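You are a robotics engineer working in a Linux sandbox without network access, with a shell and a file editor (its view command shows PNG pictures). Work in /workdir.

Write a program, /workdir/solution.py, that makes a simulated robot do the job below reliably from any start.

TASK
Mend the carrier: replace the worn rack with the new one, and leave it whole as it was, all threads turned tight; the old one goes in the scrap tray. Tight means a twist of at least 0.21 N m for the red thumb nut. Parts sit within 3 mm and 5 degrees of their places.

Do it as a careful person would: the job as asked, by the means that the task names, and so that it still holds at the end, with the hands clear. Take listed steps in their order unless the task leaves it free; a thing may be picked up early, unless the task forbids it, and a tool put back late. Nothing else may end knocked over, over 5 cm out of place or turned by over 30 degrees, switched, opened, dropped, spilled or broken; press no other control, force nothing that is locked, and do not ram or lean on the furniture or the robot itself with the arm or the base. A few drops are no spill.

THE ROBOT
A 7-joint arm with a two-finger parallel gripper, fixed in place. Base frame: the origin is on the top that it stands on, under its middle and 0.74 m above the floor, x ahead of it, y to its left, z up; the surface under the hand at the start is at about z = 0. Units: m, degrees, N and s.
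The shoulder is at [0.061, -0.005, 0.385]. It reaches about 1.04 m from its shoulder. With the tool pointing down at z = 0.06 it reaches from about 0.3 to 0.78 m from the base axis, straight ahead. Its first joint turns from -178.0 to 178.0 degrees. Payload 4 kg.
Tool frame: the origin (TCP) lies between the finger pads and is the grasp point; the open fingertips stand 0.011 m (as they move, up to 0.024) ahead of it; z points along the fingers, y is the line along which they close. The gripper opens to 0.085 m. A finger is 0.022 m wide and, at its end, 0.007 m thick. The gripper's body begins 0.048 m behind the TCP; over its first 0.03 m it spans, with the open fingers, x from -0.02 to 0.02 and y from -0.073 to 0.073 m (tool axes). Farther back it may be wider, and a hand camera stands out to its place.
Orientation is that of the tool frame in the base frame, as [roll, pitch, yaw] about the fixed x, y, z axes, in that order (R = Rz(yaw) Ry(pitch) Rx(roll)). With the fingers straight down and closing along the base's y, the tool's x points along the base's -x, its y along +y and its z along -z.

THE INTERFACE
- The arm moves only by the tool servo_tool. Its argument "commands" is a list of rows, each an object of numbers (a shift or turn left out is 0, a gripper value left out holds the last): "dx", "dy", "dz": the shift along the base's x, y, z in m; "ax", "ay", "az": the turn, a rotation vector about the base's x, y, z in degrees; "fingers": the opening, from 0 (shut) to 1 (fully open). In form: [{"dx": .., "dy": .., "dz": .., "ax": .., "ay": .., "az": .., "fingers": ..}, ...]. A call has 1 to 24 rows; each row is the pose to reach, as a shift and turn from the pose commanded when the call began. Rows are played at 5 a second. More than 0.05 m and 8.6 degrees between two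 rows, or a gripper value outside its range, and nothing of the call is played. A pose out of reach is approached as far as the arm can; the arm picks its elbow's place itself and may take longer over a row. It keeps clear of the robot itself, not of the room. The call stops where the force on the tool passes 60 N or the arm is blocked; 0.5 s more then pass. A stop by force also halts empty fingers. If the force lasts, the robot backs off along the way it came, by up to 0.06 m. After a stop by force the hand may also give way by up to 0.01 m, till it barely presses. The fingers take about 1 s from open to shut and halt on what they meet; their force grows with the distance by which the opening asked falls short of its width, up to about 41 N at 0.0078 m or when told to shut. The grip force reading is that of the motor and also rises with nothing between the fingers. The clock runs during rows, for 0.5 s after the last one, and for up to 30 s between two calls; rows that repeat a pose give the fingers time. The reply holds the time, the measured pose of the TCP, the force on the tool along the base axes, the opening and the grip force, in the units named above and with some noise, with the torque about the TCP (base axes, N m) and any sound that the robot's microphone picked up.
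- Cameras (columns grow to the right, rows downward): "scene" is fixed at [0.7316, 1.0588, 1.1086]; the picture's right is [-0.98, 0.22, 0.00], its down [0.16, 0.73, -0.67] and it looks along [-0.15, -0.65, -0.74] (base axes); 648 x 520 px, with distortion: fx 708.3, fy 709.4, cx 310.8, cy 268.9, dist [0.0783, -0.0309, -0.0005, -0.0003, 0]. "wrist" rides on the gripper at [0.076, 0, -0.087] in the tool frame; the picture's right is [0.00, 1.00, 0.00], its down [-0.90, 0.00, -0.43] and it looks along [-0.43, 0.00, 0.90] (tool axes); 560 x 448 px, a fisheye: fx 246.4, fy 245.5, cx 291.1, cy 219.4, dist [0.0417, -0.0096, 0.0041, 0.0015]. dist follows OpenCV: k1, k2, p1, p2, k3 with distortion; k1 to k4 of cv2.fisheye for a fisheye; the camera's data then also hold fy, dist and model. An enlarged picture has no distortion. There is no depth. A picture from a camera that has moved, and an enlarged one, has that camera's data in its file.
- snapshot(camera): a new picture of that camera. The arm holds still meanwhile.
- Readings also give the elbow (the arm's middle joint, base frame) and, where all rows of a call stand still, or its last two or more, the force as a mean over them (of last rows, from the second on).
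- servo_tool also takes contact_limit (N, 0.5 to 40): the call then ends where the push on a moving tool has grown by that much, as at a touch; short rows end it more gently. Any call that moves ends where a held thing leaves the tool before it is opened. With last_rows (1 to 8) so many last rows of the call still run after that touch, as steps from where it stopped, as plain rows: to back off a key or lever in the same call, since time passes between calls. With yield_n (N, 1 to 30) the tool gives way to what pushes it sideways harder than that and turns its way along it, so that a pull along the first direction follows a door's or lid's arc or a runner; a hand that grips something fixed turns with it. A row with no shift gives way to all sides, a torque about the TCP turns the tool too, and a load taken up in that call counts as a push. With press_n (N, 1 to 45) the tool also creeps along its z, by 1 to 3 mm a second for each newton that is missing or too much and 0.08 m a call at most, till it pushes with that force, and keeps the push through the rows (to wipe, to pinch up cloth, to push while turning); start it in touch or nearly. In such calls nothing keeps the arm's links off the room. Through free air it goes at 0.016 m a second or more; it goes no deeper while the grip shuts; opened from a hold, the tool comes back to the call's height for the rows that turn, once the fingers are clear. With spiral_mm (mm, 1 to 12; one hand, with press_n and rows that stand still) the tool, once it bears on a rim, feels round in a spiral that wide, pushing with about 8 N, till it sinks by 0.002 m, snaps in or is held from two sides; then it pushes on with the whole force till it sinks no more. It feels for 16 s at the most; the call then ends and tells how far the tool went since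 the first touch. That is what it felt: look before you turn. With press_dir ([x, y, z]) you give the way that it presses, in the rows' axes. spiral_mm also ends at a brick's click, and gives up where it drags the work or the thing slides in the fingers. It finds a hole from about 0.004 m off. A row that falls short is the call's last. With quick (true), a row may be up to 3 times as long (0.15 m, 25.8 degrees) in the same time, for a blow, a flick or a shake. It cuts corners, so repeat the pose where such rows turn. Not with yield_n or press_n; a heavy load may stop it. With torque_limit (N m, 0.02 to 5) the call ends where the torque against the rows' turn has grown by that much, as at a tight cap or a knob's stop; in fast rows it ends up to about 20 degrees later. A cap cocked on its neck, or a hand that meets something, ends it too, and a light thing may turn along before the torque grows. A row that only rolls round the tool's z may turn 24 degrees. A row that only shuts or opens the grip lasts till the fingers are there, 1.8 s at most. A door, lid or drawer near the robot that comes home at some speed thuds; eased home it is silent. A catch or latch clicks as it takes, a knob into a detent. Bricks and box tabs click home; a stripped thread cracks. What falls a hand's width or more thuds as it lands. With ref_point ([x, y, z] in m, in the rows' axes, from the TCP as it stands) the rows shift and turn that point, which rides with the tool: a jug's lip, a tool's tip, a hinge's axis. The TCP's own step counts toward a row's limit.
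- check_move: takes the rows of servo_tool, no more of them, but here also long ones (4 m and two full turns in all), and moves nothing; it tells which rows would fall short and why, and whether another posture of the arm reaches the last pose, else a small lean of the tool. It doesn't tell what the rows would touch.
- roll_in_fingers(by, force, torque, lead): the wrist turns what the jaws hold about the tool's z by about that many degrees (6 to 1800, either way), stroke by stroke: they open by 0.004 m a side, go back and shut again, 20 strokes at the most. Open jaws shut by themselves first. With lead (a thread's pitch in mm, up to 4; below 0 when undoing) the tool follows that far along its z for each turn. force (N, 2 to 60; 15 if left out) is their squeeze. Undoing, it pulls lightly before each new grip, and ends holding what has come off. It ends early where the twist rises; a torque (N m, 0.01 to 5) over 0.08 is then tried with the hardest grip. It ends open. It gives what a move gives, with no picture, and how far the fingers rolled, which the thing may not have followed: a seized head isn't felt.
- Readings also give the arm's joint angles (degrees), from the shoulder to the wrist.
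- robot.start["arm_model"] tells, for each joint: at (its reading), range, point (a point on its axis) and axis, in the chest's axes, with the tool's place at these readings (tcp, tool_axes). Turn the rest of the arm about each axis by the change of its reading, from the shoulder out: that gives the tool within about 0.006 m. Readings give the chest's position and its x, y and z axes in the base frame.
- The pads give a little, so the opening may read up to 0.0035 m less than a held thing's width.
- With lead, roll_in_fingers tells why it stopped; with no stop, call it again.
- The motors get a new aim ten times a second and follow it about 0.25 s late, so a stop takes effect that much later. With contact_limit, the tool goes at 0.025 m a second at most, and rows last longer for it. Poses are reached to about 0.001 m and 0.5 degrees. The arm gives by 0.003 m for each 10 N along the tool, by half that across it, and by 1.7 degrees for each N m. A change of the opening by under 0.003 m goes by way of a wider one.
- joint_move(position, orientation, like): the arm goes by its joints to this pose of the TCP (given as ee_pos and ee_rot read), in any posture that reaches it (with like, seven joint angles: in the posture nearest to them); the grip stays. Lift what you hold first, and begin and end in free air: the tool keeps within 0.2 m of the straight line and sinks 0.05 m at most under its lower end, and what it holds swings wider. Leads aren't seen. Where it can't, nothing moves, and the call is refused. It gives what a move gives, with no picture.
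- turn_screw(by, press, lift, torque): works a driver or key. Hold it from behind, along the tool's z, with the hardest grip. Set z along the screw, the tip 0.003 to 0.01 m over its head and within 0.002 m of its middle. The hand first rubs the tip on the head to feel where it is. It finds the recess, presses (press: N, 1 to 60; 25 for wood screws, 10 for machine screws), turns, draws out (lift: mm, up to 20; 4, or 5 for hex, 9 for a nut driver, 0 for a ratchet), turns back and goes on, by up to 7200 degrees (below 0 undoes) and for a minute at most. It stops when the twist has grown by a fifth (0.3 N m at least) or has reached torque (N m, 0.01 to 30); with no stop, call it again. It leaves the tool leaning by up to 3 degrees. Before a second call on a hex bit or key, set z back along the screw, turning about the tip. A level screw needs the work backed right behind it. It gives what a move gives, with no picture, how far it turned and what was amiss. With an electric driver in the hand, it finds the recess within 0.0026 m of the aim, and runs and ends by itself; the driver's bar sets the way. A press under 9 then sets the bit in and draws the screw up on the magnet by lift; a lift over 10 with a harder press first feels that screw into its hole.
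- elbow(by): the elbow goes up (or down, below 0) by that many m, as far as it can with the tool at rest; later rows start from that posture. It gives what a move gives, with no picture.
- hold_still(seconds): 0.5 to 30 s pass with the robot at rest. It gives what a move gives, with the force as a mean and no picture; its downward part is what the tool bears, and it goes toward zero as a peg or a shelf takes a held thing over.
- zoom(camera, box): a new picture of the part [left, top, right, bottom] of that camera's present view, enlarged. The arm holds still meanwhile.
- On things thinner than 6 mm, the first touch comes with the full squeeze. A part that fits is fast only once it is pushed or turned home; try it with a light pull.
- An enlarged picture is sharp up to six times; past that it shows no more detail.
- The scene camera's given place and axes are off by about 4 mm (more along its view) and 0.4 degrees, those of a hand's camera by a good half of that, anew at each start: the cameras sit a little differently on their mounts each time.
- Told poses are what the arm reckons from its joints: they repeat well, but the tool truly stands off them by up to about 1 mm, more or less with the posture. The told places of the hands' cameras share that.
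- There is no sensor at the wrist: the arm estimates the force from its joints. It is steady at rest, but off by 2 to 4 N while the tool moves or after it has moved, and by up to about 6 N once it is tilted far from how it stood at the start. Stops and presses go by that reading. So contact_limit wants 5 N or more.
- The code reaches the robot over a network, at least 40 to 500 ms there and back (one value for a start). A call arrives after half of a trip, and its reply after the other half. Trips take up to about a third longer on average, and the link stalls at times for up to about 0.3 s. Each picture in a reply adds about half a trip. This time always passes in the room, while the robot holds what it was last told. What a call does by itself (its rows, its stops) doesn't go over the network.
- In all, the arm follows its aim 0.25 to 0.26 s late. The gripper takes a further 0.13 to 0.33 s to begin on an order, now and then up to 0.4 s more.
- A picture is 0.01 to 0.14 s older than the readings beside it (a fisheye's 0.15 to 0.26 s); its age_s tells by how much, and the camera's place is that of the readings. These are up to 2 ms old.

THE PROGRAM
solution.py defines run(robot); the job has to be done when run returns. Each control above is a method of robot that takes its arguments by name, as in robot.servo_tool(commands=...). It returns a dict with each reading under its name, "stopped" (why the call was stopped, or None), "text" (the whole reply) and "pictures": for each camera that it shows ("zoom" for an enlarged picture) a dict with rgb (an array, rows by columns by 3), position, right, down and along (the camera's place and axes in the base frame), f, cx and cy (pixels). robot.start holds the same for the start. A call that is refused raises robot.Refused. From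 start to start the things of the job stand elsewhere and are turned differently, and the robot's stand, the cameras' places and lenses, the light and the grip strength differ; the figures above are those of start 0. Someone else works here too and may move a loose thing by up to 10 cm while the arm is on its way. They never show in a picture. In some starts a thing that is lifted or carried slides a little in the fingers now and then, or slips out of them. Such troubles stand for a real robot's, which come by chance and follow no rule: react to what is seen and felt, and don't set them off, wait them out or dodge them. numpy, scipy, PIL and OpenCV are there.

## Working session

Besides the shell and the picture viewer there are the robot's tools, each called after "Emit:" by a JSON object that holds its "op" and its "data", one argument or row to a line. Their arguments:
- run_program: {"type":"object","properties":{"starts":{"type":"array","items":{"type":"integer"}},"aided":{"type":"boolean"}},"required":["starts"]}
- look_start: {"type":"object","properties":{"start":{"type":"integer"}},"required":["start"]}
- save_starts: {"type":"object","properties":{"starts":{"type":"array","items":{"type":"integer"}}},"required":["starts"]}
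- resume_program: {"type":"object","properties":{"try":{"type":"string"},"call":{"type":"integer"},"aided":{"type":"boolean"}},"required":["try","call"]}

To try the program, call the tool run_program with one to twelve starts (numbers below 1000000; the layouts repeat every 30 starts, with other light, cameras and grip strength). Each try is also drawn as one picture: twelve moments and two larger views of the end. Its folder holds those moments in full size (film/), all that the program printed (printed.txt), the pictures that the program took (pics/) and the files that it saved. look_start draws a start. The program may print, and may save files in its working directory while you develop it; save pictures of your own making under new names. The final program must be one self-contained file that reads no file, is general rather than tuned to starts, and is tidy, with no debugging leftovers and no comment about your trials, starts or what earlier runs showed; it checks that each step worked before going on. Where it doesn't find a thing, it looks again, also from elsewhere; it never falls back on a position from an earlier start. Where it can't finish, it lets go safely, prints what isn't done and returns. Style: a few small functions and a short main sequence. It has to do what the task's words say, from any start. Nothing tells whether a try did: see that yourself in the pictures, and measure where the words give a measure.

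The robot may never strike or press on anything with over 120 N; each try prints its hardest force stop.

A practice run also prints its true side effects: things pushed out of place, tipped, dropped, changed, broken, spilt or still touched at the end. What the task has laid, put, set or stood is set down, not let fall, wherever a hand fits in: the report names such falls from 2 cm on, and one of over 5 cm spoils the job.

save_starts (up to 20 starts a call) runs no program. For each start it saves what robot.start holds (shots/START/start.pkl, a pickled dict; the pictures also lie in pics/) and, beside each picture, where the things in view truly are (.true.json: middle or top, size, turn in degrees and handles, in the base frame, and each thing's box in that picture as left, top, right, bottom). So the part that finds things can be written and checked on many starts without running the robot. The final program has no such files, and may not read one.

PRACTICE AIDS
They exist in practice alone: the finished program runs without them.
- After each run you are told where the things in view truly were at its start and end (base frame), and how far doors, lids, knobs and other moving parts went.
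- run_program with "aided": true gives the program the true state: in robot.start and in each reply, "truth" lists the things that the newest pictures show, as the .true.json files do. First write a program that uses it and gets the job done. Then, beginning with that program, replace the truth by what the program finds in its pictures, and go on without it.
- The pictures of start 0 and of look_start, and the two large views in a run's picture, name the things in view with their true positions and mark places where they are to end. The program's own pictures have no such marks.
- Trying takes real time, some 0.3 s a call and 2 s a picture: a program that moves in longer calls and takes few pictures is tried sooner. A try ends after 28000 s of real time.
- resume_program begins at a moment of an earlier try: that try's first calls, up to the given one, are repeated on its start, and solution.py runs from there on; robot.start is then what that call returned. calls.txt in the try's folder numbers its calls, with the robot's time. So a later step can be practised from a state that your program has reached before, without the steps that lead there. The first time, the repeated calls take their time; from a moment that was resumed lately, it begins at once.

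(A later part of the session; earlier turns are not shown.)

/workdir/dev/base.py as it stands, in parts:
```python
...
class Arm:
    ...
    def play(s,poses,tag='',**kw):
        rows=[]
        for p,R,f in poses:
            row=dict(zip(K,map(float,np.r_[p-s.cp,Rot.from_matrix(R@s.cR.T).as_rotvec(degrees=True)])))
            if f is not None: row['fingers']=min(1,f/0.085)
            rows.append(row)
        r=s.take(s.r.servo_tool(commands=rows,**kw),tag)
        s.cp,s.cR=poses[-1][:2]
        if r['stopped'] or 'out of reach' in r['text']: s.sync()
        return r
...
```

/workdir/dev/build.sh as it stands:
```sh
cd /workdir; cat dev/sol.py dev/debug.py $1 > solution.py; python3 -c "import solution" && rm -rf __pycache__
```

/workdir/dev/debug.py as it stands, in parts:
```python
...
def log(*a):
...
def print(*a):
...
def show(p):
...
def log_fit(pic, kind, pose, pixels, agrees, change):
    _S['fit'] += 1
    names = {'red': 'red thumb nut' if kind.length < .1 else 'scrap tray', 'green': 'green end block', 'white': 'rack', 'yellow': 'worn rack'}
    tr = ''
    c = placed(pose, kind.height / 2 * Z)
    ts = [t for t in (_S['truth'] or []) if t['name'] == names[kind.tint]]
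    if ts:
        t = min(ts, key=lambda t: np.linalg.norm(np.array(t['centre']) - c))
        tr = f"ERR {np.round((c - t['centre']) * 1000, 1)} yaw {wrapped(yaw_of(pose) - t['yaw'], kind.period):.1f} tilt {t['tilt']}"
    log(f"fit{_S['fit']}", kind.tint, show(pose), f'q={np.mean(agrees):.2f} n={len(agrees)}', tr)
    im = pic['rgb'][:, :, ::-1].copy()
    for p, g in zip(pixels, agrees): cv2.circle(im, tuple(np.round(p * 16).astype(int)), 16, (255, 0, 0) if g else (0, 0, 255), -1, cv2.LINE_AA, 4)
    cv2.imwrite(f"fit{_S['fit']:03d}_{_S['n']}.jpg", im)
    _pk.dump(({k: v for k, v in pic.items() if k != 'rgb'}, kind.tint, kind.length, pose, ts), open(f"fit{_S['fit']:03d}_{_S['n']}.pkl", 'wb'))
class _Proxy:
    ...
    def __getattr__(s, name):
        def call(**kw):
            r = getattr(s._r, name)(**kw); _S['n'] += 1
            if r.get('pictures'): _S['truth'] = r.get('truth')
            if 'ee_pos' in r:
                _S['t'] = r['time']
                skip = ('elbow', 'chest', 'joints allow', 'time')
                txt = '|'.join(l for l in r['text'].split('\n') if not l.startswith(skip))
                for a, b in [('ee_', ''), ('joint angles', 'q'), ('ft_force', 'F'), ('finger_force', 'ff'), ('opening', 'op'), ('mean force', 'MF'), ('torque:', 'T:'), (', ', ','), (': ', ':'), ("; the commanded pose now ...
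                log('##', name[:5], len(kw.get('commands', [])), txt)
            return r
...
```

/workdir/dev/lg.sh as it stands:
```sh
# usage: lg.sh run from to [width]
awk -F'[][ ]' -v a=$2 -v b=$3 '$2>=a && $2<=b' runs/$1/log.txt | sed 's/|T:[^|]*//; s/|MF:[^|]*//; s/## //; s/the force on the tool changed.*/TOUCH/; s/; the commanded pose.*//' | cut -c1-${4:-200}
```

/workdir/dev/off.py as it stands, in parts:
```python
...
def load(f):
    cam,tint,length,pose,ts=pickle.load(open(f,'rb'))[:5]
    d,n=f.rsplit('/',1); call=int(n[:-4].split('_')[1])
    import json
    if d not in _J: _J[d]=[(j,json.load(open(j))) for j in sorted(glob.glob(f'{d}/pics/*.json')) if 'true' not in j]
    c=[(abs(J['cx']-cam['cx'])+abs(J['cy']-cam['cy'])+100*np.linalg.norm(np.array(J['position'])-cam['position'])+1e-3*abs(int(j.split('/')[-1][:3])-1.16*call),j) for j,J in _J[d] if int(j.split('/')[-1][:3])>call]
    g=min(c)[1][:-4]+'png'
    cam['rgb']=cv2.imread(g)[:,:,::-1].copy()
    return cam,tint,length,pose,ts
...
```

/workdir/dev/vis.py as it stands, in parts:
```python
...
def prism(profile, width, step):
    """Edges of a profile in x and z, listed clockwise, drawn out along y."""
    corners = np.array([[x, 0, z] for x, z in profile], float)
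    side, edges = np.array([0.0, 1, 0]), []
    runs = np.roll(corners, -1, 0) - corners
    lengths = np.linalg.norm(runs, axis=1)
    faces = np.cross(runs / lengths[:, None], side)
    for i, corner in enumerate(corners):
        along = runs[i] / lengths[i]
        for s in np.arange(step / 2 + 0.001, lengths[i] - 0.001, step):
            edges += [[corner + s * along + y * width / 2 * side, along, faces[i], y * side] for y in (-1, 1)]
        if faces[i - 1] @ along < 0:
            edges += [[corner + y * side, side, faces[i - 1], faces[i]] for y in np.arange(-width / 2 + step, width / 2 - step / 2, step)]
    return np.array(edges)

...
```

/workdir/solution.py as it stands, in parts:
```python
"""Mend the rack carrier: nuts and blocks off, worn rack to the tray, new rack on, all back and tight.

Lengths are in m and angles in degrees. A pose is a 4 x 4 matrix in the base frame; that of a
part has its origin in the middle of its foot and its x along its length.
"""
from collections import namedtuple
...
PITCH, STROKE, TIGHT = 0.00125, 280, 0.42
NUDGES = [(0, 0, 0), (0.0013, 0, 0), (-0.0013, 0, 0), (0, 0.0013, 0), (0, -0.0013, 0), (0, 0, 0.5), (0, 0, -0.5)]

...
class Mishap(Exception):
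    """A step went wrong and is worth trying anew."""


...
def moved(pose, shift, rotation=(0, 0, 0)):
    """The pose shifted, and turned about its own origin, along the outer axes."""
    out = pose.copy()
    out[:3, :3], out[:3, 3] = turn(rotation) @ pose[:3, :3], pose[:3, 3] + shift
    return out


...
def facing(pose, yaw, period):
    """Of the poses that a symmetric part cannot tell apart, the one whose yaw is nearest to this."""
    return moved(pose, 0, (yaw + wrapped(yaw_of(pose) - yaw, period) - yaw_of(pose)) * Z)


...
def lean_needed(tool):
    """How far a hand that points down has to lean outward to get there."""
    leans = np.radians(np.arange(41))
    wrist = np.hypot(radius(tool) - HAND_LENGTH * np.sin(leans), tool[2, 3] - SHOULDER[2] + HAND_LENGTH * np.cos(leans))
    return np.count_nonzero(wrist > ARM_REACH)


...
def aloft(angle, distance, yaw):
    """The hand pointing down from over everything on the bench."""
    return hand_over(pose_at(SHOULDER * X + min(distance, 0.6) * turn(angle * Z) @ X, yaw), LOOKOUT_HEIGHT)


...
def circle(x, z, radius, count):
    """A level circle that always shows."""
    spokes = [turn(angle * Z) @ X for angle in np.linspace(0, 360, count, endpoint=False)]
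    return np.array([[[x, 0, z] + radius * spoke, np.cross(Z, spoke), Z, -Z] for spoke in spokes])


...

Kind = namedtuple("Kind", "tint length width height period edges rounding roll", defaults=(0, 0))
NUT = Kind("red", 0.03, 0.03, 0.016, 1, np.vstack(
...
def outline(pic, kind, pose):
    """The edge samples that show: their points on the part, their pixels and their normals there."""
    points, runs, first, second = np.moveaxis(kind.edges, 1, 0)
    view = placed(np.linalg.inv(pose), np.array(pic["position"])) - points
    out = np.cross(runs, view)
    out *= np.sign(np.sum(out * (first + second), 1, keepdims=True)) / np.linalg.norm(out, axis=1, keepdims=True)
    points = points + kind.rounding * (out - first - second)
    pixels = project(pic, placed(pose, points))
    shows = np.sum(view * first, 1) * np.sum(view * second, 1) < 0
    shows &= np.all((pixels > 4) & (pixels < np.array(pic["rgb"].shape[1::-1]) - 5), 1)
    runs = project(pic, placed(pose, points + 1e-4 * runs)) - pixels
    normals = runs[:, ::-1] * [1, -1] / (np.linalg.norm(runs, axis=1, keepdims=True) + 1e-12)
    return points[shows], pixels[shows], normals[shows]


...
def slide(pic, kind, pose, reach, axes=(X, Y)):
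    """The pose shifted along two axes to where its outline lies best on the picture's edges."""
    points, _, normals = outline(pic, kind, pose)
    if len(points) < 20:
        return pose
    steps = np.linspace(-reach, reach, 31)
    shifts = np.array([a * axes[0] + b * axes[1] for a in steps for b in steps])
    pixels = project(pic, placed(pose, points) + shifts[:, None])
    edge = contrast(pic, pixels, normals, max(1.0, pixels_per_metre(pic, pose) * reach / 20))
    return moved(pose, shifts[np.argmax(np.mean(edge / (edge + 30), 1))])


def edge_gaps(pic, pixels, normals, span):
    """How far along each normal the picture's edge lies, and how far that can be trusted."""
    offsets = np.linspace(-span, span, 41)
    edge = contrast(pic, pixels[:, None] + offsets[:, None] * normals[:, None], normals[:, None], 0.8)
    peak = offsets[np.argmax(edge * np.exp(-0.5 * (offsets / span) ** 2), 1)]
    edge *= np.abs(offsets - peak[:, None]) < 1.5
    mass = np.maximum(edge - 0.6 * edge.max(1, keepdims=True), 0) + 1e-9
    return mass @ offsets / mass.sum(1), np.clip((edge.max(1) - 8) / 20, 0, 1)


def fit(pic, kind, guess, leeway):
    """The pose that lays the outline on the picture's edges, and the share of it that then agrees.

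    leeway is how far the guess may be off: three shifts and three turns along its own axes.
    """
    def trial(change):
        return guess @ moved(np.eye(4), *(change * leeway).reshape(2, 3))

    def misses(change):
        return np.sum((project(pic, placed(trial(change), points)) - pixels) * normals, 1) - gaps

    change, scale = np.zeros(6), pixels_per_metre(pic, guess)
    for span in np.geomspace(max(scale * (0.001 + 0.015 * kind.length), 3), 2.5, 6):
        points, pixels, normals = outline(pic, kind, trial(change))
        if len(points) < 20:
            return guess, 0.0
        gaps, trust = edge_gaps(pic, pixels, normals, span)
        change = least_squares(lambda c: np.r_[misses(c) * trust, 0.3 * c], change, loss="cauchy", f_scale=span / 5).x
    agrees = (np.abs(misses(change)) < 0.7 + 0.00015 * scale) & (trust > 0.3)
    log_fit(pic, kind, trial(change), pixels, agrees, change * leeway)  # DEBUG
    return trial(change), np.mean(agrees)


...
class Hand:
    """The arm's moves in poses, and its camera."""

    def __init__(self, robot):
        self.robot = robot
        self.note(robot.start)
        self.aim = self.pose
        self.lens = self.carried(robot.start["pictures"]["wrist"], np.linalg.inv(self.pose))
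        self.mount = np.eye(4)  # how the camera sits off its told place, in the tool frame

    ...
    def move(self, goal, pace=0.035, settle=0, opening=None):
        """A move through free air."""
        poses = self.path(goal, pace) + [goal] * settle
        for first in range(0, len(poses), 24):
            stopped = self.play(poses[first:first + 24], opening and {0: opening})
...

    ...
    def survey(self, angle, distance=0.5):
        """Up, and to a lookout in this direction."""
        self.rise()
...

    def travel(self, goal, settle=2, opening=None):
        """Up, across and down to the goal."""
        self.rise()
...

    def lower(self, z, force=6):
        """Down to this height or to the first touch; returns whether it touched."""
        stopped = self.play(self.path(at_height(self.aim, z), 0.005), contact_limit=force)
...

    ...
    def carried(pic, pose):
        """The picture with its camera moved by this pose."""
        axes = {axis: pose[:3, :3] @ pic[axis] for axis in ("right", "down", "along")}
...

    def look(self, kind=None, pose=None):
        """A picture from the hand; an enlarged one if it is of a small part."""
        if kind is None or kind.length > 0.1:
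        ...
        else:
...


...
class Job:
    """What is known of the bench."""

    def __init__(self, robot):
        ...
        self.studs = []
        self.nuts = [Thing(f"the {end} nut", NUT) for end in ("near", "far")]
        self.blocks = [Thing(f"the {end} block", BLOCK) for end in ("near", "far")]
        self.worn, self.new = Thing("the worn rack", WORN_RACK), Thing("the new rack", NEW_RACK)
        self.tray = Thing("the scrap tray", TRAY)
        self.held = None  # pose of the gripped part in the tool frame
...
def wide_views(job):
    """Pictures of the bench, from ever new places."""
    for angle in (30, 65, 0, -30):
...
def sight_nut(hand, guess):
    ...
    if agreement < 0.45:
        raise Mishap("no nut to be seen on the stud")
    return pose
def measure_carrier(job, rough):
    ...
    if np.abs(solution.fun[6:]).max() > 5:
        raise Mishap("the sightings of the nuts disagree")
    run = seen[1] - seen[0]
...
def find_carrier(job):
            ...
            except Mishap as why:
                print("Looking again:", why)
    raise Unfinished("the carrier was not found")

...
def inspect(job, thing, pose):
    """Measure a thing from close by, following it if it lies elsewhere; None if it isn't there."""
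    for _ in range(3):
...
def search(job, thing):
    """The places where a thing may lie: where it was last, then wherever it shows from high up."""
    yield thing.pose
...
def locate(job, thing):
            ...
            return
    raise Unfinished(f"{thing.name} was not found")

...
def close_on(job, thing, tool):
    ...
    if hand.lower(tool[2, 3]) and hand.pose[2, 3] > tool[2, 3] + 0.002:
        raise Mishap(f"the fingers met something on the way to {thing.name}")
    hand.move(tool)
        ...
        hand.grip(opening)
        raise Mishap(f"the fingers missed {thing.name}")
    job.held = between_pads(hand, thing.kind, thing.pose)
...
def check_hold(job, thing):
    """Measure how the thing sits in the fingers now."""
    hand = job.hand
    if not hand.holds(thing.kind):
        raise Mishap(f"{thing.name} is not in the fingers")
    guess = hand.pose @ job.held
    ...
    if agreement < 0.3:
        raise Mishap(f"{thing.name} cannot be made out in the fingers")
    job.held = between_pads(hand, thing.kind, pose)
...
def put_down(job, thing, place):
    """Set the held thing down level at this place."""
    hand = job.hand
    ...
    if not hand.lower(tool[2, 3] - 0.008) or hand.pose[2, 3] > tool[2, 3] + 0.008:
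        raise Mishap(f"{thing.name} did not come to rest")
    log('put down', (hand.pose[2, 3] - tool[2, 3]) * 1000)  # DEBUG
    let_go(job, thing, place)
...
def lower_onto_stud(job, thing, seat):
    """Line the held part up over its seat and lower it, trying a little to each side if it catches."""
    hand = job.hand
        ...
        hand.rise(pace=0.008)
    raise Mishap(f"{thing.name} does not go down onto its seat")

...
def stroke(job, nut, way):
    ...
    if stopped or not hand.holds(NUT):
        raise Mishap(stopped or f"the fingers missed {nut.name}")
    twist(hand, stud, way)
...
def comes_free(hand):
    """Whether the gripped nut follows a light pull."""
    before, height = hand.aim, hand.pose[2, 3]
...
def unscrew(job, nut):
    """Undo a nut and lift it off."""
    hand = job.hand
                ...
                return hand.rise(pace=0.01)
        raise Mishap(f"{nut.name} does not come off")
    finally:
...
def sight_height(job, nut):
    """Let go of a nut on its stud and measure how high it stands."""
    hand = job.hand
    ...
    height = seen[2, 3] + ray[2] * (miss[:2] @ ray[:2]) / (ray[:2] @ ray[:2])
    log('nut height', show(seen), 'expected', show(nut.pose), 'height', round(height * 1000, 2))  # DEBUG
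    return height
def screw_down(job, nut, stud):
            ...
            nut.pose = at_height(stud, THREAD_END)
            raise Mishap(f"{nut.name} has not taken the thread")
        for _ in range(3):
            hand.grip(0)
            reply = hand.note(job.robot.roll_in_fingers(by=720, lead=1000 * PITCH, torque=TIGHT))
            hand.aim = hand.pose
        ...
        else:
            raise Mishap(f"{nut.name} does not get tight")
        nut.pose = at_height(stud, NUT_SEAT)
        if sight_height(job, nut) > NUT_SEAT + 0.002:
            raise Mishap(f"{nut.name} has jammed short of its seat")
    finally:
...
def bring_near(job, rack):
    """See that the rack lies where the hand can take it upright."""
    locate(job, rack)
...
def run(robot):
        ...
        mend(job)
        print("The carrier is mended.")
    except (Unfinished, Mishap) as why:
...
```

View /tmp/m.png

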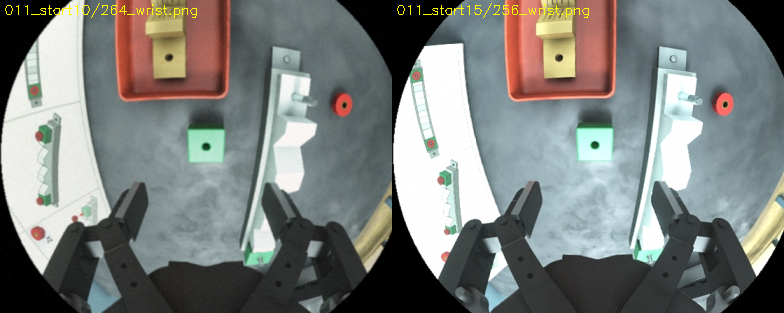

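```bash
cd /workdir && sh dev/lg.sh 011_start1 222 253 | grep -E 'servo|roll' | sed 's/|F:[^|]*//' | awk 'NR<=10 || NR>=22' | cut -c1-330; echo; sh dev/lg.sh 011_start4 1 60 | grep -E 'servo|roll|elbow' | sed 's/|F:[^|]*//;s/|op.*|q/ q/' | awk 'NR%2==1' | cut -c1-130; grep -h 'roll_' runs/011_start{2,4,7}/log.txt | cut -c1-420
```

```text
[222 446s] servo 4 pos:[0.3128,0.1062,0.1035]|rot:[180.0,0.2,44.7]|op:0.0297|ff:39.9|q:[19.1,36.0,-4.7,138.7,27.1,6.2,-5.1]
[223 448s] servo 4 pos:[0.3127,0.1072,0.0927]|rot:[-179.9,0.2,44.7]|op:0.0297|ff:39.9|q:[20.7,38.2,-2.6,138.9,27.3,3.5,-5.4]|stopped in row 4:TOUCH
[224 449s] servo 1 pos:[0.3127,0.1071,0.0926]|rot:[-179.9,0.1,44.7]|op:0.0297|ff:39.2|q:[20.7,38.2,-2.5,139.0,27.4,3.3,-5.4]
[225 451s] servo 6 pos:[0.3127,0.1067,0.0916]|rot:[179.9,0.3,163.5]|op:0.0279|ff:39.2|q:[5.6,41.2,-23.1,138.9,82.7,15.2,57.7]
[226 454s] servo 12 pos:[0.3125,0.1069,0.0906]|rot:[180.0,0.0,-117.0]|op:0.0279|ff:39.8|q:[26.7,38.4,5.3,139.4,-55.0,4.1,-84.6]
[227 456s] servo 1 pos:[0.3125,0.1069,0.0906]|rot:[180.0,0.0,-116.8]|op:0.0417|ff:0.1|q:[26.8,38.4,5.4,139.4,-54.9,4.1,-84.5]
[228 460s] servo 14 pos:[0.3127,0.1066,0.0923]|rot:[179.8,-0.3,162.8]|op:0.0288|ff:40.5|q:[4.8,41.2,-23.6,138.4,79.2,15.2,60.9]
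[229 464s] servo 12 pos:[0.3126,0.1071,0.0913]|rot:[179.8,-0.1,-117.6]|op:0.0276|ff:40.0|q:[28.1,38.3,7.2,139.3,-58.0,5.3,-82.1]
[230 465s] servo 1 pos:[0.3123,0.1062,0.0924]|rot:[179.8,-0.1,-117.2]|op:0.042|ff:0.0|q:[28.0,38.1,7.4,139.4,-57.7,5.5,-81.8]
[231 470s] servo 14 pos:[0.3125,0.1063,0.0908]|rot:[179.7,-0.1,163.0]|op:0.0291|ff:39.8|q:[5.9,41.2,-22.2,138.7,81.3,14.3,59.0]
[243 509s] servo 14 pos:[0.3128,0.1067,0.0871]|rot:[179.8,0.0,162.9]|op:0.0291|ff:40.2|q:[7.5,41.6,-20.2,138.9,84.8,13.2,55.4]
[244 512s] servo 12 pos:[0.3125,0.1072,0.086]|rot:[179.9,0.0,-117.1]|op:0.0279|ff:39.6|q:[24.7,39.4,2.7,139.4,-53.7,2.2,-86.1]
[245 514s] servo 1 pos:[0.3125,0.1073,0.086]|rot:[179.9,0.0,-117.1]|op:0.0417|ff:0.1|q:[24.7,39.4,2.7,139.3,-53.6,2.2,-86.1]
[246 516s] servo 8 pos:[0.3127,0.1062,0.0869]|rot:[179.9,0.0,23.1]|op:0.0417|ff:0.0|q:[22.3,39.2,-0.5,139.3,14.6,1.5,-14.2]
[248 518s] servo 1 pos:[0.3124,0.1068,0.0872]|rot:[-180.0,0.0,23.0]|op:0.0288|ff:39.7|q:[22.2,39.2,-0.6,139.3,14.6,1.5,-14.2]
[249 545s] roll_ 0 pos:[0.3131,0.1069,0.0863]|rot:[-179.8,0.2,168.9]|op:0.0429|ff:0.0|q:[36.8,40.2,18.5,139.8,-83.2,11.6,-130.5]|fingers rolled:200.0|strokes:4|stopped:the twist at t
[250 546s] servo 1 pos:[0.3131,0.107,0.0863]|rot:[-179.8,0.2,168.9]|op:0.0429|ff:0.0|q:[36.8,40.2,18.5,139.8,-83.2,11.6,-130.5]
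[251 548s] servo 9 pos:[0.3131,0.1073,0.0864]|rot:[-179.7,0.3,119.4]|op:0.0429|ff:0.0|q:[62.1,53.0,56.7,140.3,-85.5,41.7,-175.9]|out of reach,approached as far as the arm can:row 3 (r
[253 550s] servo 1 pos:[0.3132,0.1074,0.0864]|rot:[-179.7,0.3,119.4]|op:0.0429|ff:0.0|q:[62.1,53.0,56.7,140.3,-85.5,41.7,-175.9]

[1 5s] servo 22 pos:[0.4478,0.2065,0.3603]|rot:[-179.9,-0.2,28.1] q:[22.0,20.4,-8.1,90.3,3.0,69.3,-2.6]
[4 8s] servo 3 pos:[0.427,0.2201,0.3599]|rot:[179.9,-0.1,46.1] q:[21.7,19.3,-12.4,92.3,4.5,68.7,11.0]
[9 14s] servo 6 pos:[0.4864,0.2801,0.1052]|rot:[-180.0,-0.1,46.0] q:[28.3,49.2,-8.0,93.0,9.8,38.4,4.8]
[13 22s] servo 16 pos:[0.3135,0.1073,0.1049]|rot:[-179.9,0.0,146.0] q:[9.8,37.2,-17.3,138.2,61.1,12.0,61.6]
[16 30s] servo 4 pos:[0.3154,0.1089,0.1048]|rot:[179.9,-0.2,-53.8] q:[28.5,35.6,7.2,138.6,-32.6,7.3,-44.0]
[20 35s] servo 7 pos:[0.3148,0.1086,0.3602]|rot:[-179.7,0.1,-54.0] q:[56.7,-2.4,33.3,117.6,1.2,64.1,-78.1]
[23 41s] servo 9 pos:[0.2977,-0.0695,0.3599]|rot:[179.9,-0.2,47.6] q:[17.9,-7.0,31.1,121.3,3.8,64.6,59.0]
[27 46s] servo 5 pos:[0.2977,-0.0699,0.3608]|rot:[179.8,-0.3,47.4] q:[20.4,-7.5,33.3,121.3,4.3,64.7,58.2]
[30 54s] servo 8 pos:[0.5731,0.3115,0.3603]|rot:[-180.0,0.0,-22.9] q:[43.4,44.4,30.6,52.1,-20.9,88.0,-42.6]
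[33 61s] servo 15 pos:[0.3128,0.1086,0.1303]|rot:[179.9,0.0,44.8] q:[26.5,30.3,4.5,138.3,-10.8,11.6,32.8]
[35 65s] servo 1 pos:[0.3132,0.1088,0.0855]|rot:[179.9,0.0,44.8] q:[23.5,39.5,0.5,139.1,-11.4,1.3,33.1]
[37 68s] servo 1 pos:[0.313,0.1088,0.0856]|rot:[179.8,0.0,45.1] q:[23.6,39.5,0.6,139.2,-11.2,1.2,33.2]
[39 76s] servo 12 pos:[0.3139,0.1079,0.0868]|rot:[-179.9,0.0,163.7] q:[19.9,39.5,-4.0,138.8,54.0,3.2,86.8]
[41 82s] servo 14 pos:[0.3138,0.1088,0.0864]|rot:[-179.8,0.1,-116.8] q:[37.3,40.3,19.2,139.8,-84.0,12.3,-55.4]
[43 87s] servo 1 pos:[0.3144,0.108,0.0874]|rot:[-179.9,0.1,163.8] q:[20.0,39.3,-3.9,138.8,54.6,3.2,86.2]
[45 96s] servo 12 pos:[0.314,0.1076,0.0885]|rot:[179.9,0.3,163.8] q:[20.1,39.1,-3.8,139.1,57.1,3.0,83.8]
[47 102s] servo 14 pos:[0.3139,0.1086,0.0883]|rot:[179.9,0.0,-116.6] q:[35.4,39.6,17.0,139.5,-78.7,11.1,-60.3]
[49 107s] servo 1 pos:[0.3132,0.1084,0.0881]|rot:[179.9,0.1,163.5] q:[19.4,39.2,-4.6,139.1,60.3,3.3,80.2]
[51 115s] servo 12 pos:[0.3139,0.1078,0.0906]|rot:[179.9,0.2,163.5] q:[18.7,38.8,-5.6,139.0,59.9,4.2,80.6]
[53 122s] servo 14 pos:[0.3137,0.1083,0.0908]|rot:[-179.6,0.0,-116.8] q:[35.5,39.0,16.5,139.7,-78.3,10.2,-61.3]
[55 128s] servo 1 pos:[0.313,0.1084,0.0916]|rot:[-179.7,0.3,163.4] q:[18.0,38.7,-7.2,138.8,61.0,5.6,78.8]
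[57 137s] servo 12 pos:[0.3141,0.1079,0.0927]|rot:[-179.9,0.2,163.8] q:[16.7,38.6,-8.3,138.7,62.4,6.1,78.3]
[59 143s] servo 14 pos:[0.3139,0.1087,0.0928]|rot:[-179.8,0.1,-116.9] q:[36.5,38.8,18.0,139.7,-76.1,11.4,-63.3]
[237 543s] ## roll_ 0 pos:[0.3481,0.1434,0.0861]|rot:[179.9,0.2,-57.0]|F:[-1.0,-1.1,-0.3]|MF:[-0.81,-0.94,-0.26]|T:[0.24,-0.38,-0.1]|op:0.0441|ff:0.0|q:[33.5,40.4,10.0,130.8,-35.3,11.5,-48.1]|fingers rolled:244.0|strokes:4|stopped:the twist at the wrist rose to the torque asked for
[281 688s] ## roll_ 0 pos:[0.5215,0.3166,0.0864]|rot:[179.8,-0.2,-24.8]|F:[0.1,0.5,1.3]|MF:[0.27,0.4,1.31]|T:[0.16,-0.19,-0.09]|op:0.0432|ff:0.0|q:[39.0,55.2,8.3,82.0,-9.6,43.6,-52.1]|fingers rolled:213.0|strokes:4|stopped:the twist at the wrist rose to the torque asked for
[223 544s] ## roll_ 0 pos:[0.3133,0.1081,0.0865]|rot:[-179.8,0.0,-52.4]|F:[-0.2,-0.5,0.5]|MF:[-0.19,-0.4,0.36]|T:[-0.22,0.05,-0.15]|op:0.0428|ff:0.2|q:[23.3,39.3,0.8,139.3,-26.2,1.3,-48.9]|fingers rolled:294.0|strokes:4|stopped:the twist at the wrist rose to the torque asked for
[267 683s] ## roll_ 0 pos:[0.4872,0.281,0.0865]|rot:[180.0,0.1,-25.7]|F:[-2.8,-0.1,-0.1]|MF:[-2.55,0.25,-0.06]|T:[-0.11,-0.37,-0.19]|op:0.0416|ff:0.2|q:[39.8,51.1,10.8,93.4,-14.1,36.9,-47.2]|fingers rolled:213.0|strokes:4|stopped:the twist at the wrist rose to the torque asked for
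[230 536s] ## roll_ 0 pos:[0.3072,0.2444,0.0864]|rot:[-179.8,0.4,-31.2]|F:[0.7,-0.9,1.6]|MF:[0.8,-0.49,1.65]|T:[0.24,0.04,0.05]|op:0.0428|ff:0.0|q:[51.5,41.2,10.1,126.2,-28.8,14.7,-47.1]|fingers rolled:243.0|strokes:4|stopped:the twist at the wrist rose to the torque asked for
[283 692s] ## roll_ 0 pos:[0.5522,0.2447,0.0861]|rot:[-179.9,0.2,-23.8]|F:[0.8,-2.1,0.5]|MF:[0.87,-2.11,0.62]|T:[0.43,0.12,0.01]|op:0.0428|ff:0.0|q:[30.3,54.2,7.3,84.4,-9.2,42.0,-43.0]|fingers rolled:278.0|strokes:5|stopped:the twist at the wrist rose to the torque asked for
```

```bash
cd /workdir && cp dev/sol.py dev/sol_v2.py && cat > dev/sol.py <<'E'
"""Mend the rack carrier: nuts and blocks off, worn rack to the tray, new rack on, all back and tight.

Lengths are in m and angles in degrees. A pose is a 4 x 4 matrix in the base frame; that of a
part has its origin in the middle of its foot and its x along its length.
"""
from collections import namedtuple
from dataclasses import dataclass
from itertools import product

import cv2
import numpy as np
from scipy.optimize import least_squares
from scipy.spatial import cKDTree
from scipy.spatial.transform import Rotation

# The robot
SHOULDER = np.array([0.06, 0.0, 0.385])
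HAND_LENGTH, ARM_REACH, FULL_OPENING = 0.3095, 0.722, 0.085
PLATE = np.array([[-0.11, -0.14], [0.13, 0.22]])  # corners of its stand's plate, which overhangs the bench
GRIP_HEIGHT = 0.0275  # TCP over the foot of a gripped part: the fingertips stay clear of what it rests on
CARRY_HEIGHT, LOOKOUT_HEIGHT = 0.115, 0.36

# The carrier
STUD_X, STUD_TOP, TOOTH_X = 0.1225, 0.071, 0.0335
RACK_SEAT, BLOCK_SEAT, NUT_SEAT, THREAD_END, TRAY_FLOOR = 0.022, 0.034, 0.058, 0.0657, 0.004
PITCH, STROKE, TIGHT = 0.00125, 280, 0.42
NUDGES = [(0, 0, 0), (0.0013, 0, 0), (-0.0013, 0, 0), (0, 0.0013, 0), (0, -0.0013, 0), (0, 0, 0.5), (0, 0, -0.5)]

X, Y, Z = np.eye(3)
ORIGIN = np.eye(4)


class Mishap(Exception):
    """A step went wrong and is worth trying anew."""


# ---------------------------------------------------------------- geometry

def turn(vector):
    return Rotation.from_rotvec(vector, degrees=True).as_matrix()


def turn_of(matrix):
    return Rotation.from_matrix(matrix[:3, :3]).as_rotvec(degrees=True)


def moved(pose, shift, rotation=(0, 0, 0)):
    """The pose shifted, and turned about its own origin, along the outer axes."""
    out = pose.copy()
    out[:3, :3], out[:3, 3] = turn(rotation) @ pose[:3, :3], pose[:3, 3] + shift
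    return out


def pose_at(position, yaw=0.0):
    return moved(ORIGIN, position, yaw * Z)


def at_height(pose, z):
    return moved(pose, (z - pose[2, 3]) * Z)


def placed(pose, points):
    return points @ pose[:3, :3].T + pose[:3, 3]


def yaw_of(pose):
    return np.degrees(np.arctan2(pose[1, 0], pose[0, 0]))


def bearing(pose):
    return np.degrees(np.arctan2(pose[1, 3], pose[0, 3] - SHOULDER[0]))


def radius(pose):
    return np.linalg.norm(pose[:2, 3] - SHOULDER[:2])


def apart(a, b):
    return np.linalg.norm(a[:2, 3] - b[:2, 3])


def wrapped(angle, period=360):
    return (angle + period / 2) % period - period / 2


def facing(pose, yaw, period):
    """Of the poses that a symmetric part cannot tell apart, the one whose yaw is nearest to this."""
    spin = yaw + wrapped(yaw_of(pose) - yaw, period) - yaw_of(pose)
    return pose @ pose_at(0, spin)


def hand_over(pose, height=GRIP_HEIGHT, offset=0.0, pitch=0.0):
    """The hand pointing down at a part, its camera on the part's +x side; a pitch lifts the camera."""
    return pose @ moved(ORIGIN, [offset, 0, height], 180 * X) @ moved(ORIGIN, 0, pitch * Y)


def lean_needed(tool):
    """How far a hand that points down has to lean outward to get there."""
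    leans = np.radians(np.arange(41))
    out, up = radius(tool) - HAND_LENGTH * np.sin(leans), tool[2, 3] - SHOULDER[2] + HAND_LENGTH * np.cos(leans)
    return np.count_nonzero(np.hypot(out, up) > ARM_REACH)


def leaning(tool, lean=None):
    """The hand leant outward: by so much, or as far as it must."""
    return moved(tool, 0, -(lean or lean_needed(tool)) * turn(bearing(tool) * Z) @ Y)


def aloft(angle, distance, yaw):
    """The hand pointing down from over everything on the bench."""
    return hand_over(pose_at(SHOULDER * X + np.clip(distance, 0.43, 0.6) * turn(angle * Z) @ X, yaw), LOOKOUT_HEIGHT)


def off_plate(points):
    return np.min(np.linalg.norm(points[:, :2] - np.clip(points[:, :2], *PLATE), axis=1))


# ---------------------------------------------------------------- shapes
# An edge sample is four vectors: its point, its direction, and the normals of the two faces that
# meet there. It shows as an outline where just one of the two faces the camera.

def prism(profile, width, step):
    """Edges of a profile in x and z, listed clockwise, drawn out along y."""
    corners = np.array([[x, 0, z] for x, z in profile], float)
    runs = np.roll(corners, -1, 0) - corners
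    lengths = np.linalg.norm(runs, axis=1)
    runs /= lengths[:, None]
    faces, edges = np.cross(runs, Y), []
    for i, corner in enumerate(corners):
        for s in np.arange(step, lengths[i] - step / 2, step):
            edges += [[corner + s * runs[i] + side * width / 2, runs[i], faces[i], side] for side in (Y, -Y)]
        if faces[i - 1] @ runs[i] < 0:
            across = np.arange(step, width - step / 2, step) - width / 2
            edges += [[corner + y * Y, Y, faces[i - 1], faces[i]] for y in across]
    return np.array(edges)


def box(length, width, height, step):
    return prism([(-length / 2, 0), (-length / 2, height), (length / 2, height), (length / 2, 0)], width, step)


def circle(x, z, size, count):
    """A level circle that always shows."""
    spokes = [turn(angle * Z) @ X for angle in np.linspace(0, 360, count, endpoint=False)]
    return np.array([[[x, 0, z] + size * spoke, np.cross(Z, spoke), Z, -Z] for spoke in spokes])


def wheel(y, size, width):
    """Edges of a disc that stands across y, on the axis of a nut that lies on its rim."""
    angles = np.radians(np.arange(0, -360, -15))
    edges = prism(np.c_[size * np.cos(angles), 0.015 + size * np.sin(angles)], width, 0.0012)
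    edges[:, 0] += y * Y
    return edges


def rack_edges():
    half = [(22, 36), (45, 36), (67, 14), (89, 36), (100.5, 36), (100.5, 12), (144, 12), (144, 0)]
    profile = np.array([(-x, z) for x, z in half[::-1]] + [(0, 14)] + half) / 1000
    return np.vstack([prism(profile, 0.034, 0.003)] + [circle(x, 0.012, 0.0044, 24) for x in (-STUD_X, STUD_X)])


class Kind(namedtuple("Kind", "tint length width height period edges rounding roll", defaults=(0, 0))):
    """A part's colour and shape, as it lies: on its foot, or rolled about its length."""

    @property
    def long(self):
        return self.length > 0.1

    def rolled(self, roll, edges=None):
        width, height = (self.height, self.width) if roll % 180 else (self.width, self.height)
        own = self.edges[np.any(self.edges[:, 2] != -self.edges[:, 3], 1)] @ turn(roll * X).T
        own[:, 0] += height / 2 * Z - turn(roll * X) @ Z * self.height / 2
        period = 180 if roll % 180 else self.period
        return self._replace(width=width, height=height, period=period, roll=roll, edges=own if edges is None else edges)

    def bulk(self, pose):
        """Points that fill it."""
        sizes = np.array([self.length, self.width, self.height])
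        grid = np.meshgrid(*(np.linspace(0, size, int(size / 0.007) + 2) for size in sizes))
        return placed(pose, np.stack(grid, -1).reshape(-1, 3) - sizes * [0.5, 0.5, 0])


NUT = Kind("red", 0.03, 0.03, 0.016, 1, np.vstack(
    [circle(0, 0.016, 0.01505, 60), circle(0, 0.0162, 0.00575, 36), circle(0, 0.0162, 0.0042, 24)]))
BLOCK = Kind("green", 0.042, 0.042, 0.024, 90, np.vstack(
    [box(0.042, 0.042, 0.024, 0.002), circle(0, 0.0225, 0.0045, 24)]), rounding=0.0028)
NEW_RACK = Kind("white", 0.288, 0.034, 0.036, 180, rack_edges())
WORN_RACK = NEW_RACK._replace(tint="yellow")
TRAY = Kind("red", 0.35, 0.11, 0.035, 180, box(0.35, 0.11, 0.035, 0.01))
BASE = Kind("white", 0.31, 0.05, RACK_SEAT, 180, None)
STUD = Kind("white", 0.008, 0.008, STUD_TOP, 1, None)


def ways_to_lie(kind):
    """How a thing may have come to rest, the likeliest first: as what, how high, and how sloped."""
    if kind is TRAY:
        return [(kind, 0, 0)]
    if kind is NUT:
        under = np.vstack([circle(0, 0.010, 0.01505, 60), circle(0, 0.016, 0.009, 48), circle(0, 0.016, 0.0042, 24)])
        sides = [kind.rolled(90 * way, np.vstack([wheel(-0.003 * way, 0.015, 0.010), wheel(0.005 * way, 0.009, 0.006)]))
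                 for way in (1, -1)]
        kinds = [kind, kind.rolled(180, under), *sides]
    else:
        kinds = [kind] + [kind.rolled(roll) for roll in ((90, -90, 180) if kind.long else (90,))]
    if kind.long:
        rests = [(0, 0), (RACK_SEAT, 0), (0.018, 7), (0.018, -7), (0.036, 14), (0.036, -14), (0.047, 10), (0.047, -10), (0.065, 0)]
    else:
        rests = [(0, 0), (BLOCK_SEAT, 0), (NUT_SEAT, 0), (THREAD_END, 0)]
    return [(lying, *rest) for rest, lying in product(rests, kinds)]


def hull(opening):
    """Points on the outside of the hand, in the tool frame."""
    rings = [(0.011, opening / 2 + 0.007, 0.02), (0.011, opening / 2 + 0.012, 0), (0.02, opening / 2 + 0.03, -0.025),
             (0.02, 0.073, -0.048), (0.04, 0.065, -0.09), (0.045, 0.045, -0.16)]
    points = [(a * x, b * y, z) for (x, y, z), a, b in product(rings, (-1, 0, 1), (-1, 1))]
    return np.array(points + [(0.1, y, -0.075) for y in (-0.025, 0, 0.025)])


@dataclass(eq=False)
class Thing:
    name: str
    upright: Kind
    pose: np.ndarray = None
    seat: np.ndarray = None  # its place on the carrier

    def __post_init__(self):
        self.kind = self.upright

    def on_carrier(self):
        return self.pose[2, 3] > 0.01

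    def on_stud(self):
        return self.on_carrier() and apart(self.pose, self.seat) < 0.004


# ---------------------------------------------------------------- pictures

def project(pic, points):
    axes = np.array([pic["right"], pic["down"], pic["along"]])
    x, y, z = np.moveaxis((points - pic["position"]) @ axes.T, -1, 0)
    d = pic.get("dist")
    if pic.get("model") == "fisheye":
        r = np.hypot(x, y) + 1e-12
        t = np.minimum(np.arctan2(r, z), 1.5)
        k = t * (1 + d[0] * t**2 + d[1] * t**4 + d[2] * t**6 + d[3] * t**8) / r
        x, y = x * k, y * k
    else:
        x, y = x / np.maximum(z, 1e-3), y / np.maximum(z, 1e-3)
        if d is not None:
            r = np.minimum(x * x + y * y, 1.0)
            k = 1 + d[0] * r + d[1] * r**2 + d[4] * r**3
            x, y = (x * k + 2 * d[2] * x * y + d[3] * (r + 2 * x * x),
                    y * k + 2 * d[3] * x * y + d[2] * (r + 2 * y * y))
    return np.stack([pic["cx"] + pic["f"] * x, pic["cy"] + pic.get("fy", pic["f"]) * y], -1)


def pixels_per_metre(pic, points):
    return pic["f"] / np.linalg.norm(points - pic["position"], axis=-1)


def sample(image, pixels):
    pixels = np.clip(pixels, -9, 9999).astype(np.float32)
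    return cv2.remap(image, pixels[..., 0], pixels[..., 1], cv2.INTER_LINEAR)


def tinted(pic, tint, known=()):
    """How much of a colour each pixel has, from 0 to 1, but for those round the known points."""
    rgb = cv2.GaussianBlur(pic["rgb"].astype(np.float32), (0, 0), 0.7) + 8
    level = rgb.mean(2)
    grey = (np.ptp(rgb, axis=2) < 0.3 * level) & (level > 55) & (level < 200)
    cast = np.median(rgb[grey] / level[grey, None], 0) if grey.any() else 1.0
    r, g, b = np.moveaxis(rgb / cast**0.8, -1, 0)
    share = {"red": (r - np.maximum(g, b)) / r * 5 - 0.6,
             "green": (g - np.maximum(r, b)) / g * 8 - 0.3,
             "yellow": np.minimum((g - b) / g * 5 - 0.5, 1.5 - np.abs(r / g - 1.12) * 5),
             "white": np.log(rgb.min(2) / 263) * 1.3 + 1}[tint]
    share = np.clip(share, 0, 1).astype(np.float32)
    for points in known:
        for (u, v), scale in zip(project(pic, points), pixels_per_metre(pic, points)):
            cv2.circle(share, (round(u), round(v)), int(0.006 * scale) + 3, 0, -1)
    return share


def spot(pic, share, kind, around, span):
    """The rough pose of the best patch of a kind's size near a pose, or None."""
    cell = max(span / 150, 0.002)
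    middle = int(span / cell)
    steps = np.arange(-middle, middle + 1) * cell
    x, y = np.meshgrid(steps, steps)
    plan = sample(share, project(pic, around[:3, 3] + np.dstack([x, y, 0 * x + 0.6 * kind.height])))
    nearness = 1 - 0.3 * np.hypot(x, y) / span
    length, width, band = kind.length / cell, kind.width / cell, 0.008 / cell + 1
    gap = band + 0.1 * width
    best, found = 0.2, None
    for yaw in range(0, kind.period, 2):
        turned = cv2.warpAffine(plan, cv2.getRotationMatrix2D((middle, middle), yaw, 1), plan.shape)
        inside, sides, ends = (cv2.blur(turned, (int(a) | 1, int(b) | 1))
                               for a, b in ((length, width), (length, band), (band, width)))
        beside = ([np.roll(sides, way * round(width / 2 + gap), 0) for way in (-1, 1)]
                  + [np.roll(ends, way * round(length / 2 + gap), 1) for way in (-1, 1)])
        score = (inside - 0.7 * np.max(beside, 0) - 0.3 * np.mean(beside, 0)) * nearness
        row, column = np.unravel_index(np.argmax(score), score.shape)
        if score[row, column] > best:
            best = score[row, column]
            found = pose_at(around[:3, 3] + turn(yaw * Z) @ [steps[column], steps[row], 0], yaw)
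    log('spot', kind.tint, kind.roll, round(float(best), 2), show(found))  # DEBUG
    return found


def outline(pic, kind, pose):
    """The edge samples that show: their points on the part, their pixels and their normals there."""
    points, runs, first, second = np.moveaxis(kind.edges, 1, 0)
    view = placed(np.linalg.inv(pose), np.array(pic["position"])) - points
    out = np.cross(runs, view)
    out *= np.sign(np.sum(out * (first + second), 1, keepdims=True)) / np.linalg.norm(out, axis=1, keepdims=True)
    points = points + kind.rounding * (out - first - second)
    pixels = project(pic, placed(pose, points))
    shows = np.sum(view * first, 1) * np.sum(view * second, 1) < 0
    shows &= np.all((pixels > 4) & (pixels < np.array(pic["rgb"].shape[1::-1]) - 5), 1)
    runs = project(pic, placed(pose, points + 1e-4 * runs)) - pixels
    normals = runs[:, ::-1] * [1, -1] / (np.linalg.norm(runs, axis=1, keepdims=True) + 1e-12)
    return points[shows], pixels[shows], normals[shows]


def contrast(pic, pixels, normals, blur):
    image = cv2.GaussianBlur(pic["rgb"].astype(np.float32), (0, 0), blur)
    return np.linalg.norm(sample(image, pixels + blur * normals) - sample(image, pixels - blur * normals), axis=-1)


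def slide(pic, kind, pose, axes, reach=0.009):
    """The pose shifted along two axes to where its outline lies best on the picture's edges."""
    points, _, normals = outline(pic, kind, pose)
    if len(points) < 20:
        return pose
    shifts = np.array(list(product(np.linspace(-reach, reach, 31), repeat=2))) @ np.array(axes)
    pixels = project(pic, placed(pose, points) + shifts[:, None])
    edge = contrast(pic, pixels, normals, max(1.0, pixels_per_metre(pic, pose[:3, 3]) * reach / 20))
    return moved(pose, shifts[np.argmax(np.mean(edge / (edge + 30), 1))])


def edge_gaps(pic, pixels, normals, span):
    """How far along each normal the picture's edge lies, and how far that can be trusted."""
    offsets = np.linspace(-span, span, 41)
    edge = contrast(pic, pixels[:, None] + offsets[:, None] * normals[:, None], normals[:, None], 0.8)
    peak = offsets[np.argmax(edge * np.exp(-0.5 * (offsets / span) ** 2), 1)]
    edge *= np.abs(offsets - peak[:, None]) < 1.5
    mass = np.maximum(edge - 0.6 * edge.max(1, keepdims=True), 0) + 1e-9
    return mass @ offsets / mass.sum(1), np.clip((edge.max(1) - 8) / 20, 0, 1)


def fit(pic, kind, rough, leeway, axes=(X, Y)):
    """The pose that lays the outline on the picture's edges, and the share of it that then agrees.

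    leeway is how far it may stray: three shifts and three turns along its own axes.
    """
    def trial(change):
        return guess @ moved(ORIGIN, *(change * leeway).reshape(2, 3))

    def misses(change):
        return np.sum((project(pic, placed(trial(change), points)) - pixels) * normals, 1) - gaps

    guess = slide(pic, kind, rough, axes)
    change, scale = np.zeros(6), pixels_per_metre(pic, guess[:3, 3])
    for span in np.geomspace(max(scale * (0.001 + 0.015 * kind.length), 3), 2.5, 6):
        points, pixels, normals = outline(pic, kind, trial(change))
        if len(points) < 20:
            return guess, 0.0
        gaps, trust = edge_gaps(pic, pixels, normals, span)
        change = least_squares(lambda c: np.r_[misses(c) * trust, 0.3 * c], change, loss="cauchy", f_scale=span / 5).x
    agrees = (np.abs(misses(change)) < 0.7 + 0.00015 * scale) & (trust > 0.3)
    log_fit(pic, kind, trial(change), pixels, agrees, change * leeway)  # DEBUG
    return trial(change), np.mean(agrees)


RESTING = np.array([0.003, 0.003, 0.0005, 0, 0, 3])
PERCHED = np.array([0.003, 0.003, 0.003, 2, 2, 3])
ON_STUD = np.array([0.003, 0.003, 0.003, 0.1, 0.1, 0.1])
GRIPPED = np.array([0.003, 0.001, 0.003, 0.5, 3, 0.3])


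# ---------------------------------------------------------------- the hand

class Hand:
    """The arm's moves in poses, and its camera."""

    def __init__(self, robot):
        self.robot = robot
        self.take_in(robot.start)
        self.lens = self.carried(robot.start["pictures"]["wrist"], np.linalg.inv(self.pose))
        self.mount = ORIGIN  # how the camera sits off its told place, in the tool frame
        self.cruise = CARRY_HEIGHT

    def take_in(self, reply):
        self.reply, self.joints, self.pose = reply, reply["joint angles"], pose_at(reply["ee_pos"])
        self.pose[:3, :3] = Rotation.from_euler("xyz", reply["ee_rot"], degrees=True).as_matrix()
        self.aim = self.pose

    def call(self, control, **arguments):
        try:
            self.take_in(getattr(self.robot, control)(**arguments))
        except self.robot.Refused as why:
            raise Mishap(f"{control} was refused: {why}") from why

    def play(self, poses, opening=None, row=0, **limits):
        """One call through these poses, with a new opening from some row on; returns whether it touched."""
        steps = [np.r_[pose[:3, 3] - self.aim[:3, 3], turn_of(pose[:3, :3] @ self.aim[:3, :3].T)] for pose in poses]
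        rows = [dict(zip(("dx", "dy", "dz", "ax", "ay", "az"), step.tolist())) for step in steps]
        if opening is not None:
            rows[row]["fingers"] = min(opening / FULL_OPENING, 1.0)
        self.call("servo_tool", commands=rows, **limits)
        stopped = self.reply["stopped"]
        if stopped and not (limits and "force" in stopped):
            raise Mishap(stopped)
        if "out of reach" in self.reply["text"] and np.abs(self.pose - poses[-1]).max(0) @ [0.1, 0, 0, 1] > 0.005:
            raise Mishap("a pose was out of reach")
        if not stopped:
            self.aim = poses[-1]
        return bool(stopped)

    def heading(self):
        """How far the wrist has wound the camera anticlockwise from pointing outward."""
        wrist = self.joints[4] + self.joints[6]
        return wrist + wrapped(yaw_of(self.aim) - bearing(self.aim) - wrist)

    def path(self, goal, pace):
        """Poses on the straight way to the goal, turning the way that leaves the wrist least wound."""
        shift = goal[:3, 3] - self.aim[:3, 3]
        spin = wrapped(yaw_of(goal) - yaw_of(self.aim))
        if abs(self.heading() + spin + bearing(self.aim) - bearing(goal)) > 185 and abs(spin) > 10:
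            spin -= 360 * np.sign(self.heading() + spin)
        tilt = turn_of(turn(-spin * Z) @ goal[:3, :3] @ self.aim[:3, :3].T)
        count = int(max(np.linalg.norm(shift) / pace, (abs(spin) + np.linalg.norm(tilt)) / 8)) + 1
        return [moved(moved(self.aim, shift * part, tilt * part), 0, spin * part * Z)
                for part in np.arange(1, count + 1) / count]

    def move(self, goal, pace=0.035, settle=0, opening=None):
        """A move through free air."""
        poses = self.path(goal, pace) + [goal] * settle
        for first in range(0, len(poses), 24):
            self.play(poses[first:first + 24], opening)

    def rise(self, z=0.0, pace=0.035):
        if self.aim[2, 3] < max(z, self.cruise) - 0.004:
            self.move(at_height(self.aim, max(z, self.cruise)), pace)

    def survey(self, angle, distance=0.5):
        """Up, and to a lookout in this direction."""
        self.rise()
        if self.aim[2, 3] < LOOKOUT_HEIGHT - 0.01:
            self.move(aloft(bearing(self.aim), radius(self.aim), yaw_of(self.aim)))
        self.move(aloft(angle, distance, angle), settle=2)

    def travel(self, goal, settle=2, opening=None):
        """Up, across and down to the goal."""
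        self.rise()
        if self.aim[2, 3] > LOOKOUT_HEIGHT - 0.05:
            self.move(aloft(bearing(goal), radius(goal), yaw_of(goal)), opening=opening)
        if goal[2, 3] < self.cruise - 0.005:
            self.move(at_height(goal, self.cruise), opening=opening)
        self.move(goal, settle=settle, opening=opening)

    def lower(self, z, force=6):
        """Down to this height or to the first touch; returns whether it touched."""
        return self.play(self.path(at_height(self.aim, z), 0.006)[:24], contact_limit=force)

    def roll(self, heading):
        """Poses that turn the hand about its own axis to this heading."""
        angle = heading - self.heading()
        count = int(abs(angle) / 23.5) + 1
        return [moved(self.aim, 0, angle * (i + 1) / count * Z) for i in range(count)]

    def straighten(self):
        """Bring the elbow back up if the arm has wound itself far aside."""
        if abs(self.joints[2]) > 70:
            self.rise(LOOKOUT_HEIGHT - 0.1)
            goal = aloft(bearing(self.aim), 0.5, bearing(self.aim))
            self.call("joint_move", position=goal[:3, 3].tolist(), orientation=[180, 0, yaw_of(goal)],
                      like=[bearing(goal), 30, 0, 80, 0, 70, 0])

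    def grip(self, opening):
        self.play([self.aim], opening)

    def holds(self, kind):
        return abs(self.reply["opening"] - kind.width - 0.001) < 0.0055 and self.reply["finger_force"] > 10

    @staticmethod
    def carried(pic, pose):
        """The picture with its camera moved by this pose."""
        axes = {axis: pose[:3, :3] @ pic[axis] for axis in ("right", "down", "along")}
        return {**pic, **axes, "position": placed(pose, np.array(pic["position"]))}

    def look(self, kind=None, pose=None):
        """A picture from the hand; an enlarged one if it is of a small part."""
        if kind is None or kind.long:
            pic = self.robot.snapshot(camera="wrist")["pictures"]["wrist"]
        else:
            lens = self.carried(self.lens, self.pose @ self.mount)
            size, centre = np.array(lens["rgb"].shape[1::-1]), placed(pose, 0.7 * kind.height * Z)
            half = size / size[1] * np.clip(pixels_per_metre(lens, centre) * (0.7 * kind.length + 0.007), 38, 150)
            middle = np.clip(project(lens, centre), half, size - half)
            pic = self.robot.zoom(camera="wrist", box=np.r_[middle - half, middle + half].tolist())["pictures"]["zoom"]
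        return self.carried(pic, self.pose @ self.mount @ np.linalg.inv(self.pose))


# ---------------------------------------------------------------- finding things

class Job:
    """What is known of the bench."""

    def __init__(self, robot):
        self.robot, self.hand = robot, Hand(robot)
        self.carrier = None  # the rack's seat, x pointing away from the robot
        self.nuts = [Thing(f"the {end} nut", NUT) for end in ("near", "far")]
        self.blocks = [Thing(f"the {end} block", BLOCK) for end in ("near", "far")]
        self.worn, self.new = Thing("the worn rack", WORN_RACK), Thing("the new rack", NEW_RACK)
        self.tray = Thing("the scrap tray", TRAY)
        self.held = None  # pose of the gripped part in the tool frame

    def others(self, thing, tint=None):
        """Points that fill everything else whose place is known, or just what has this colour."""
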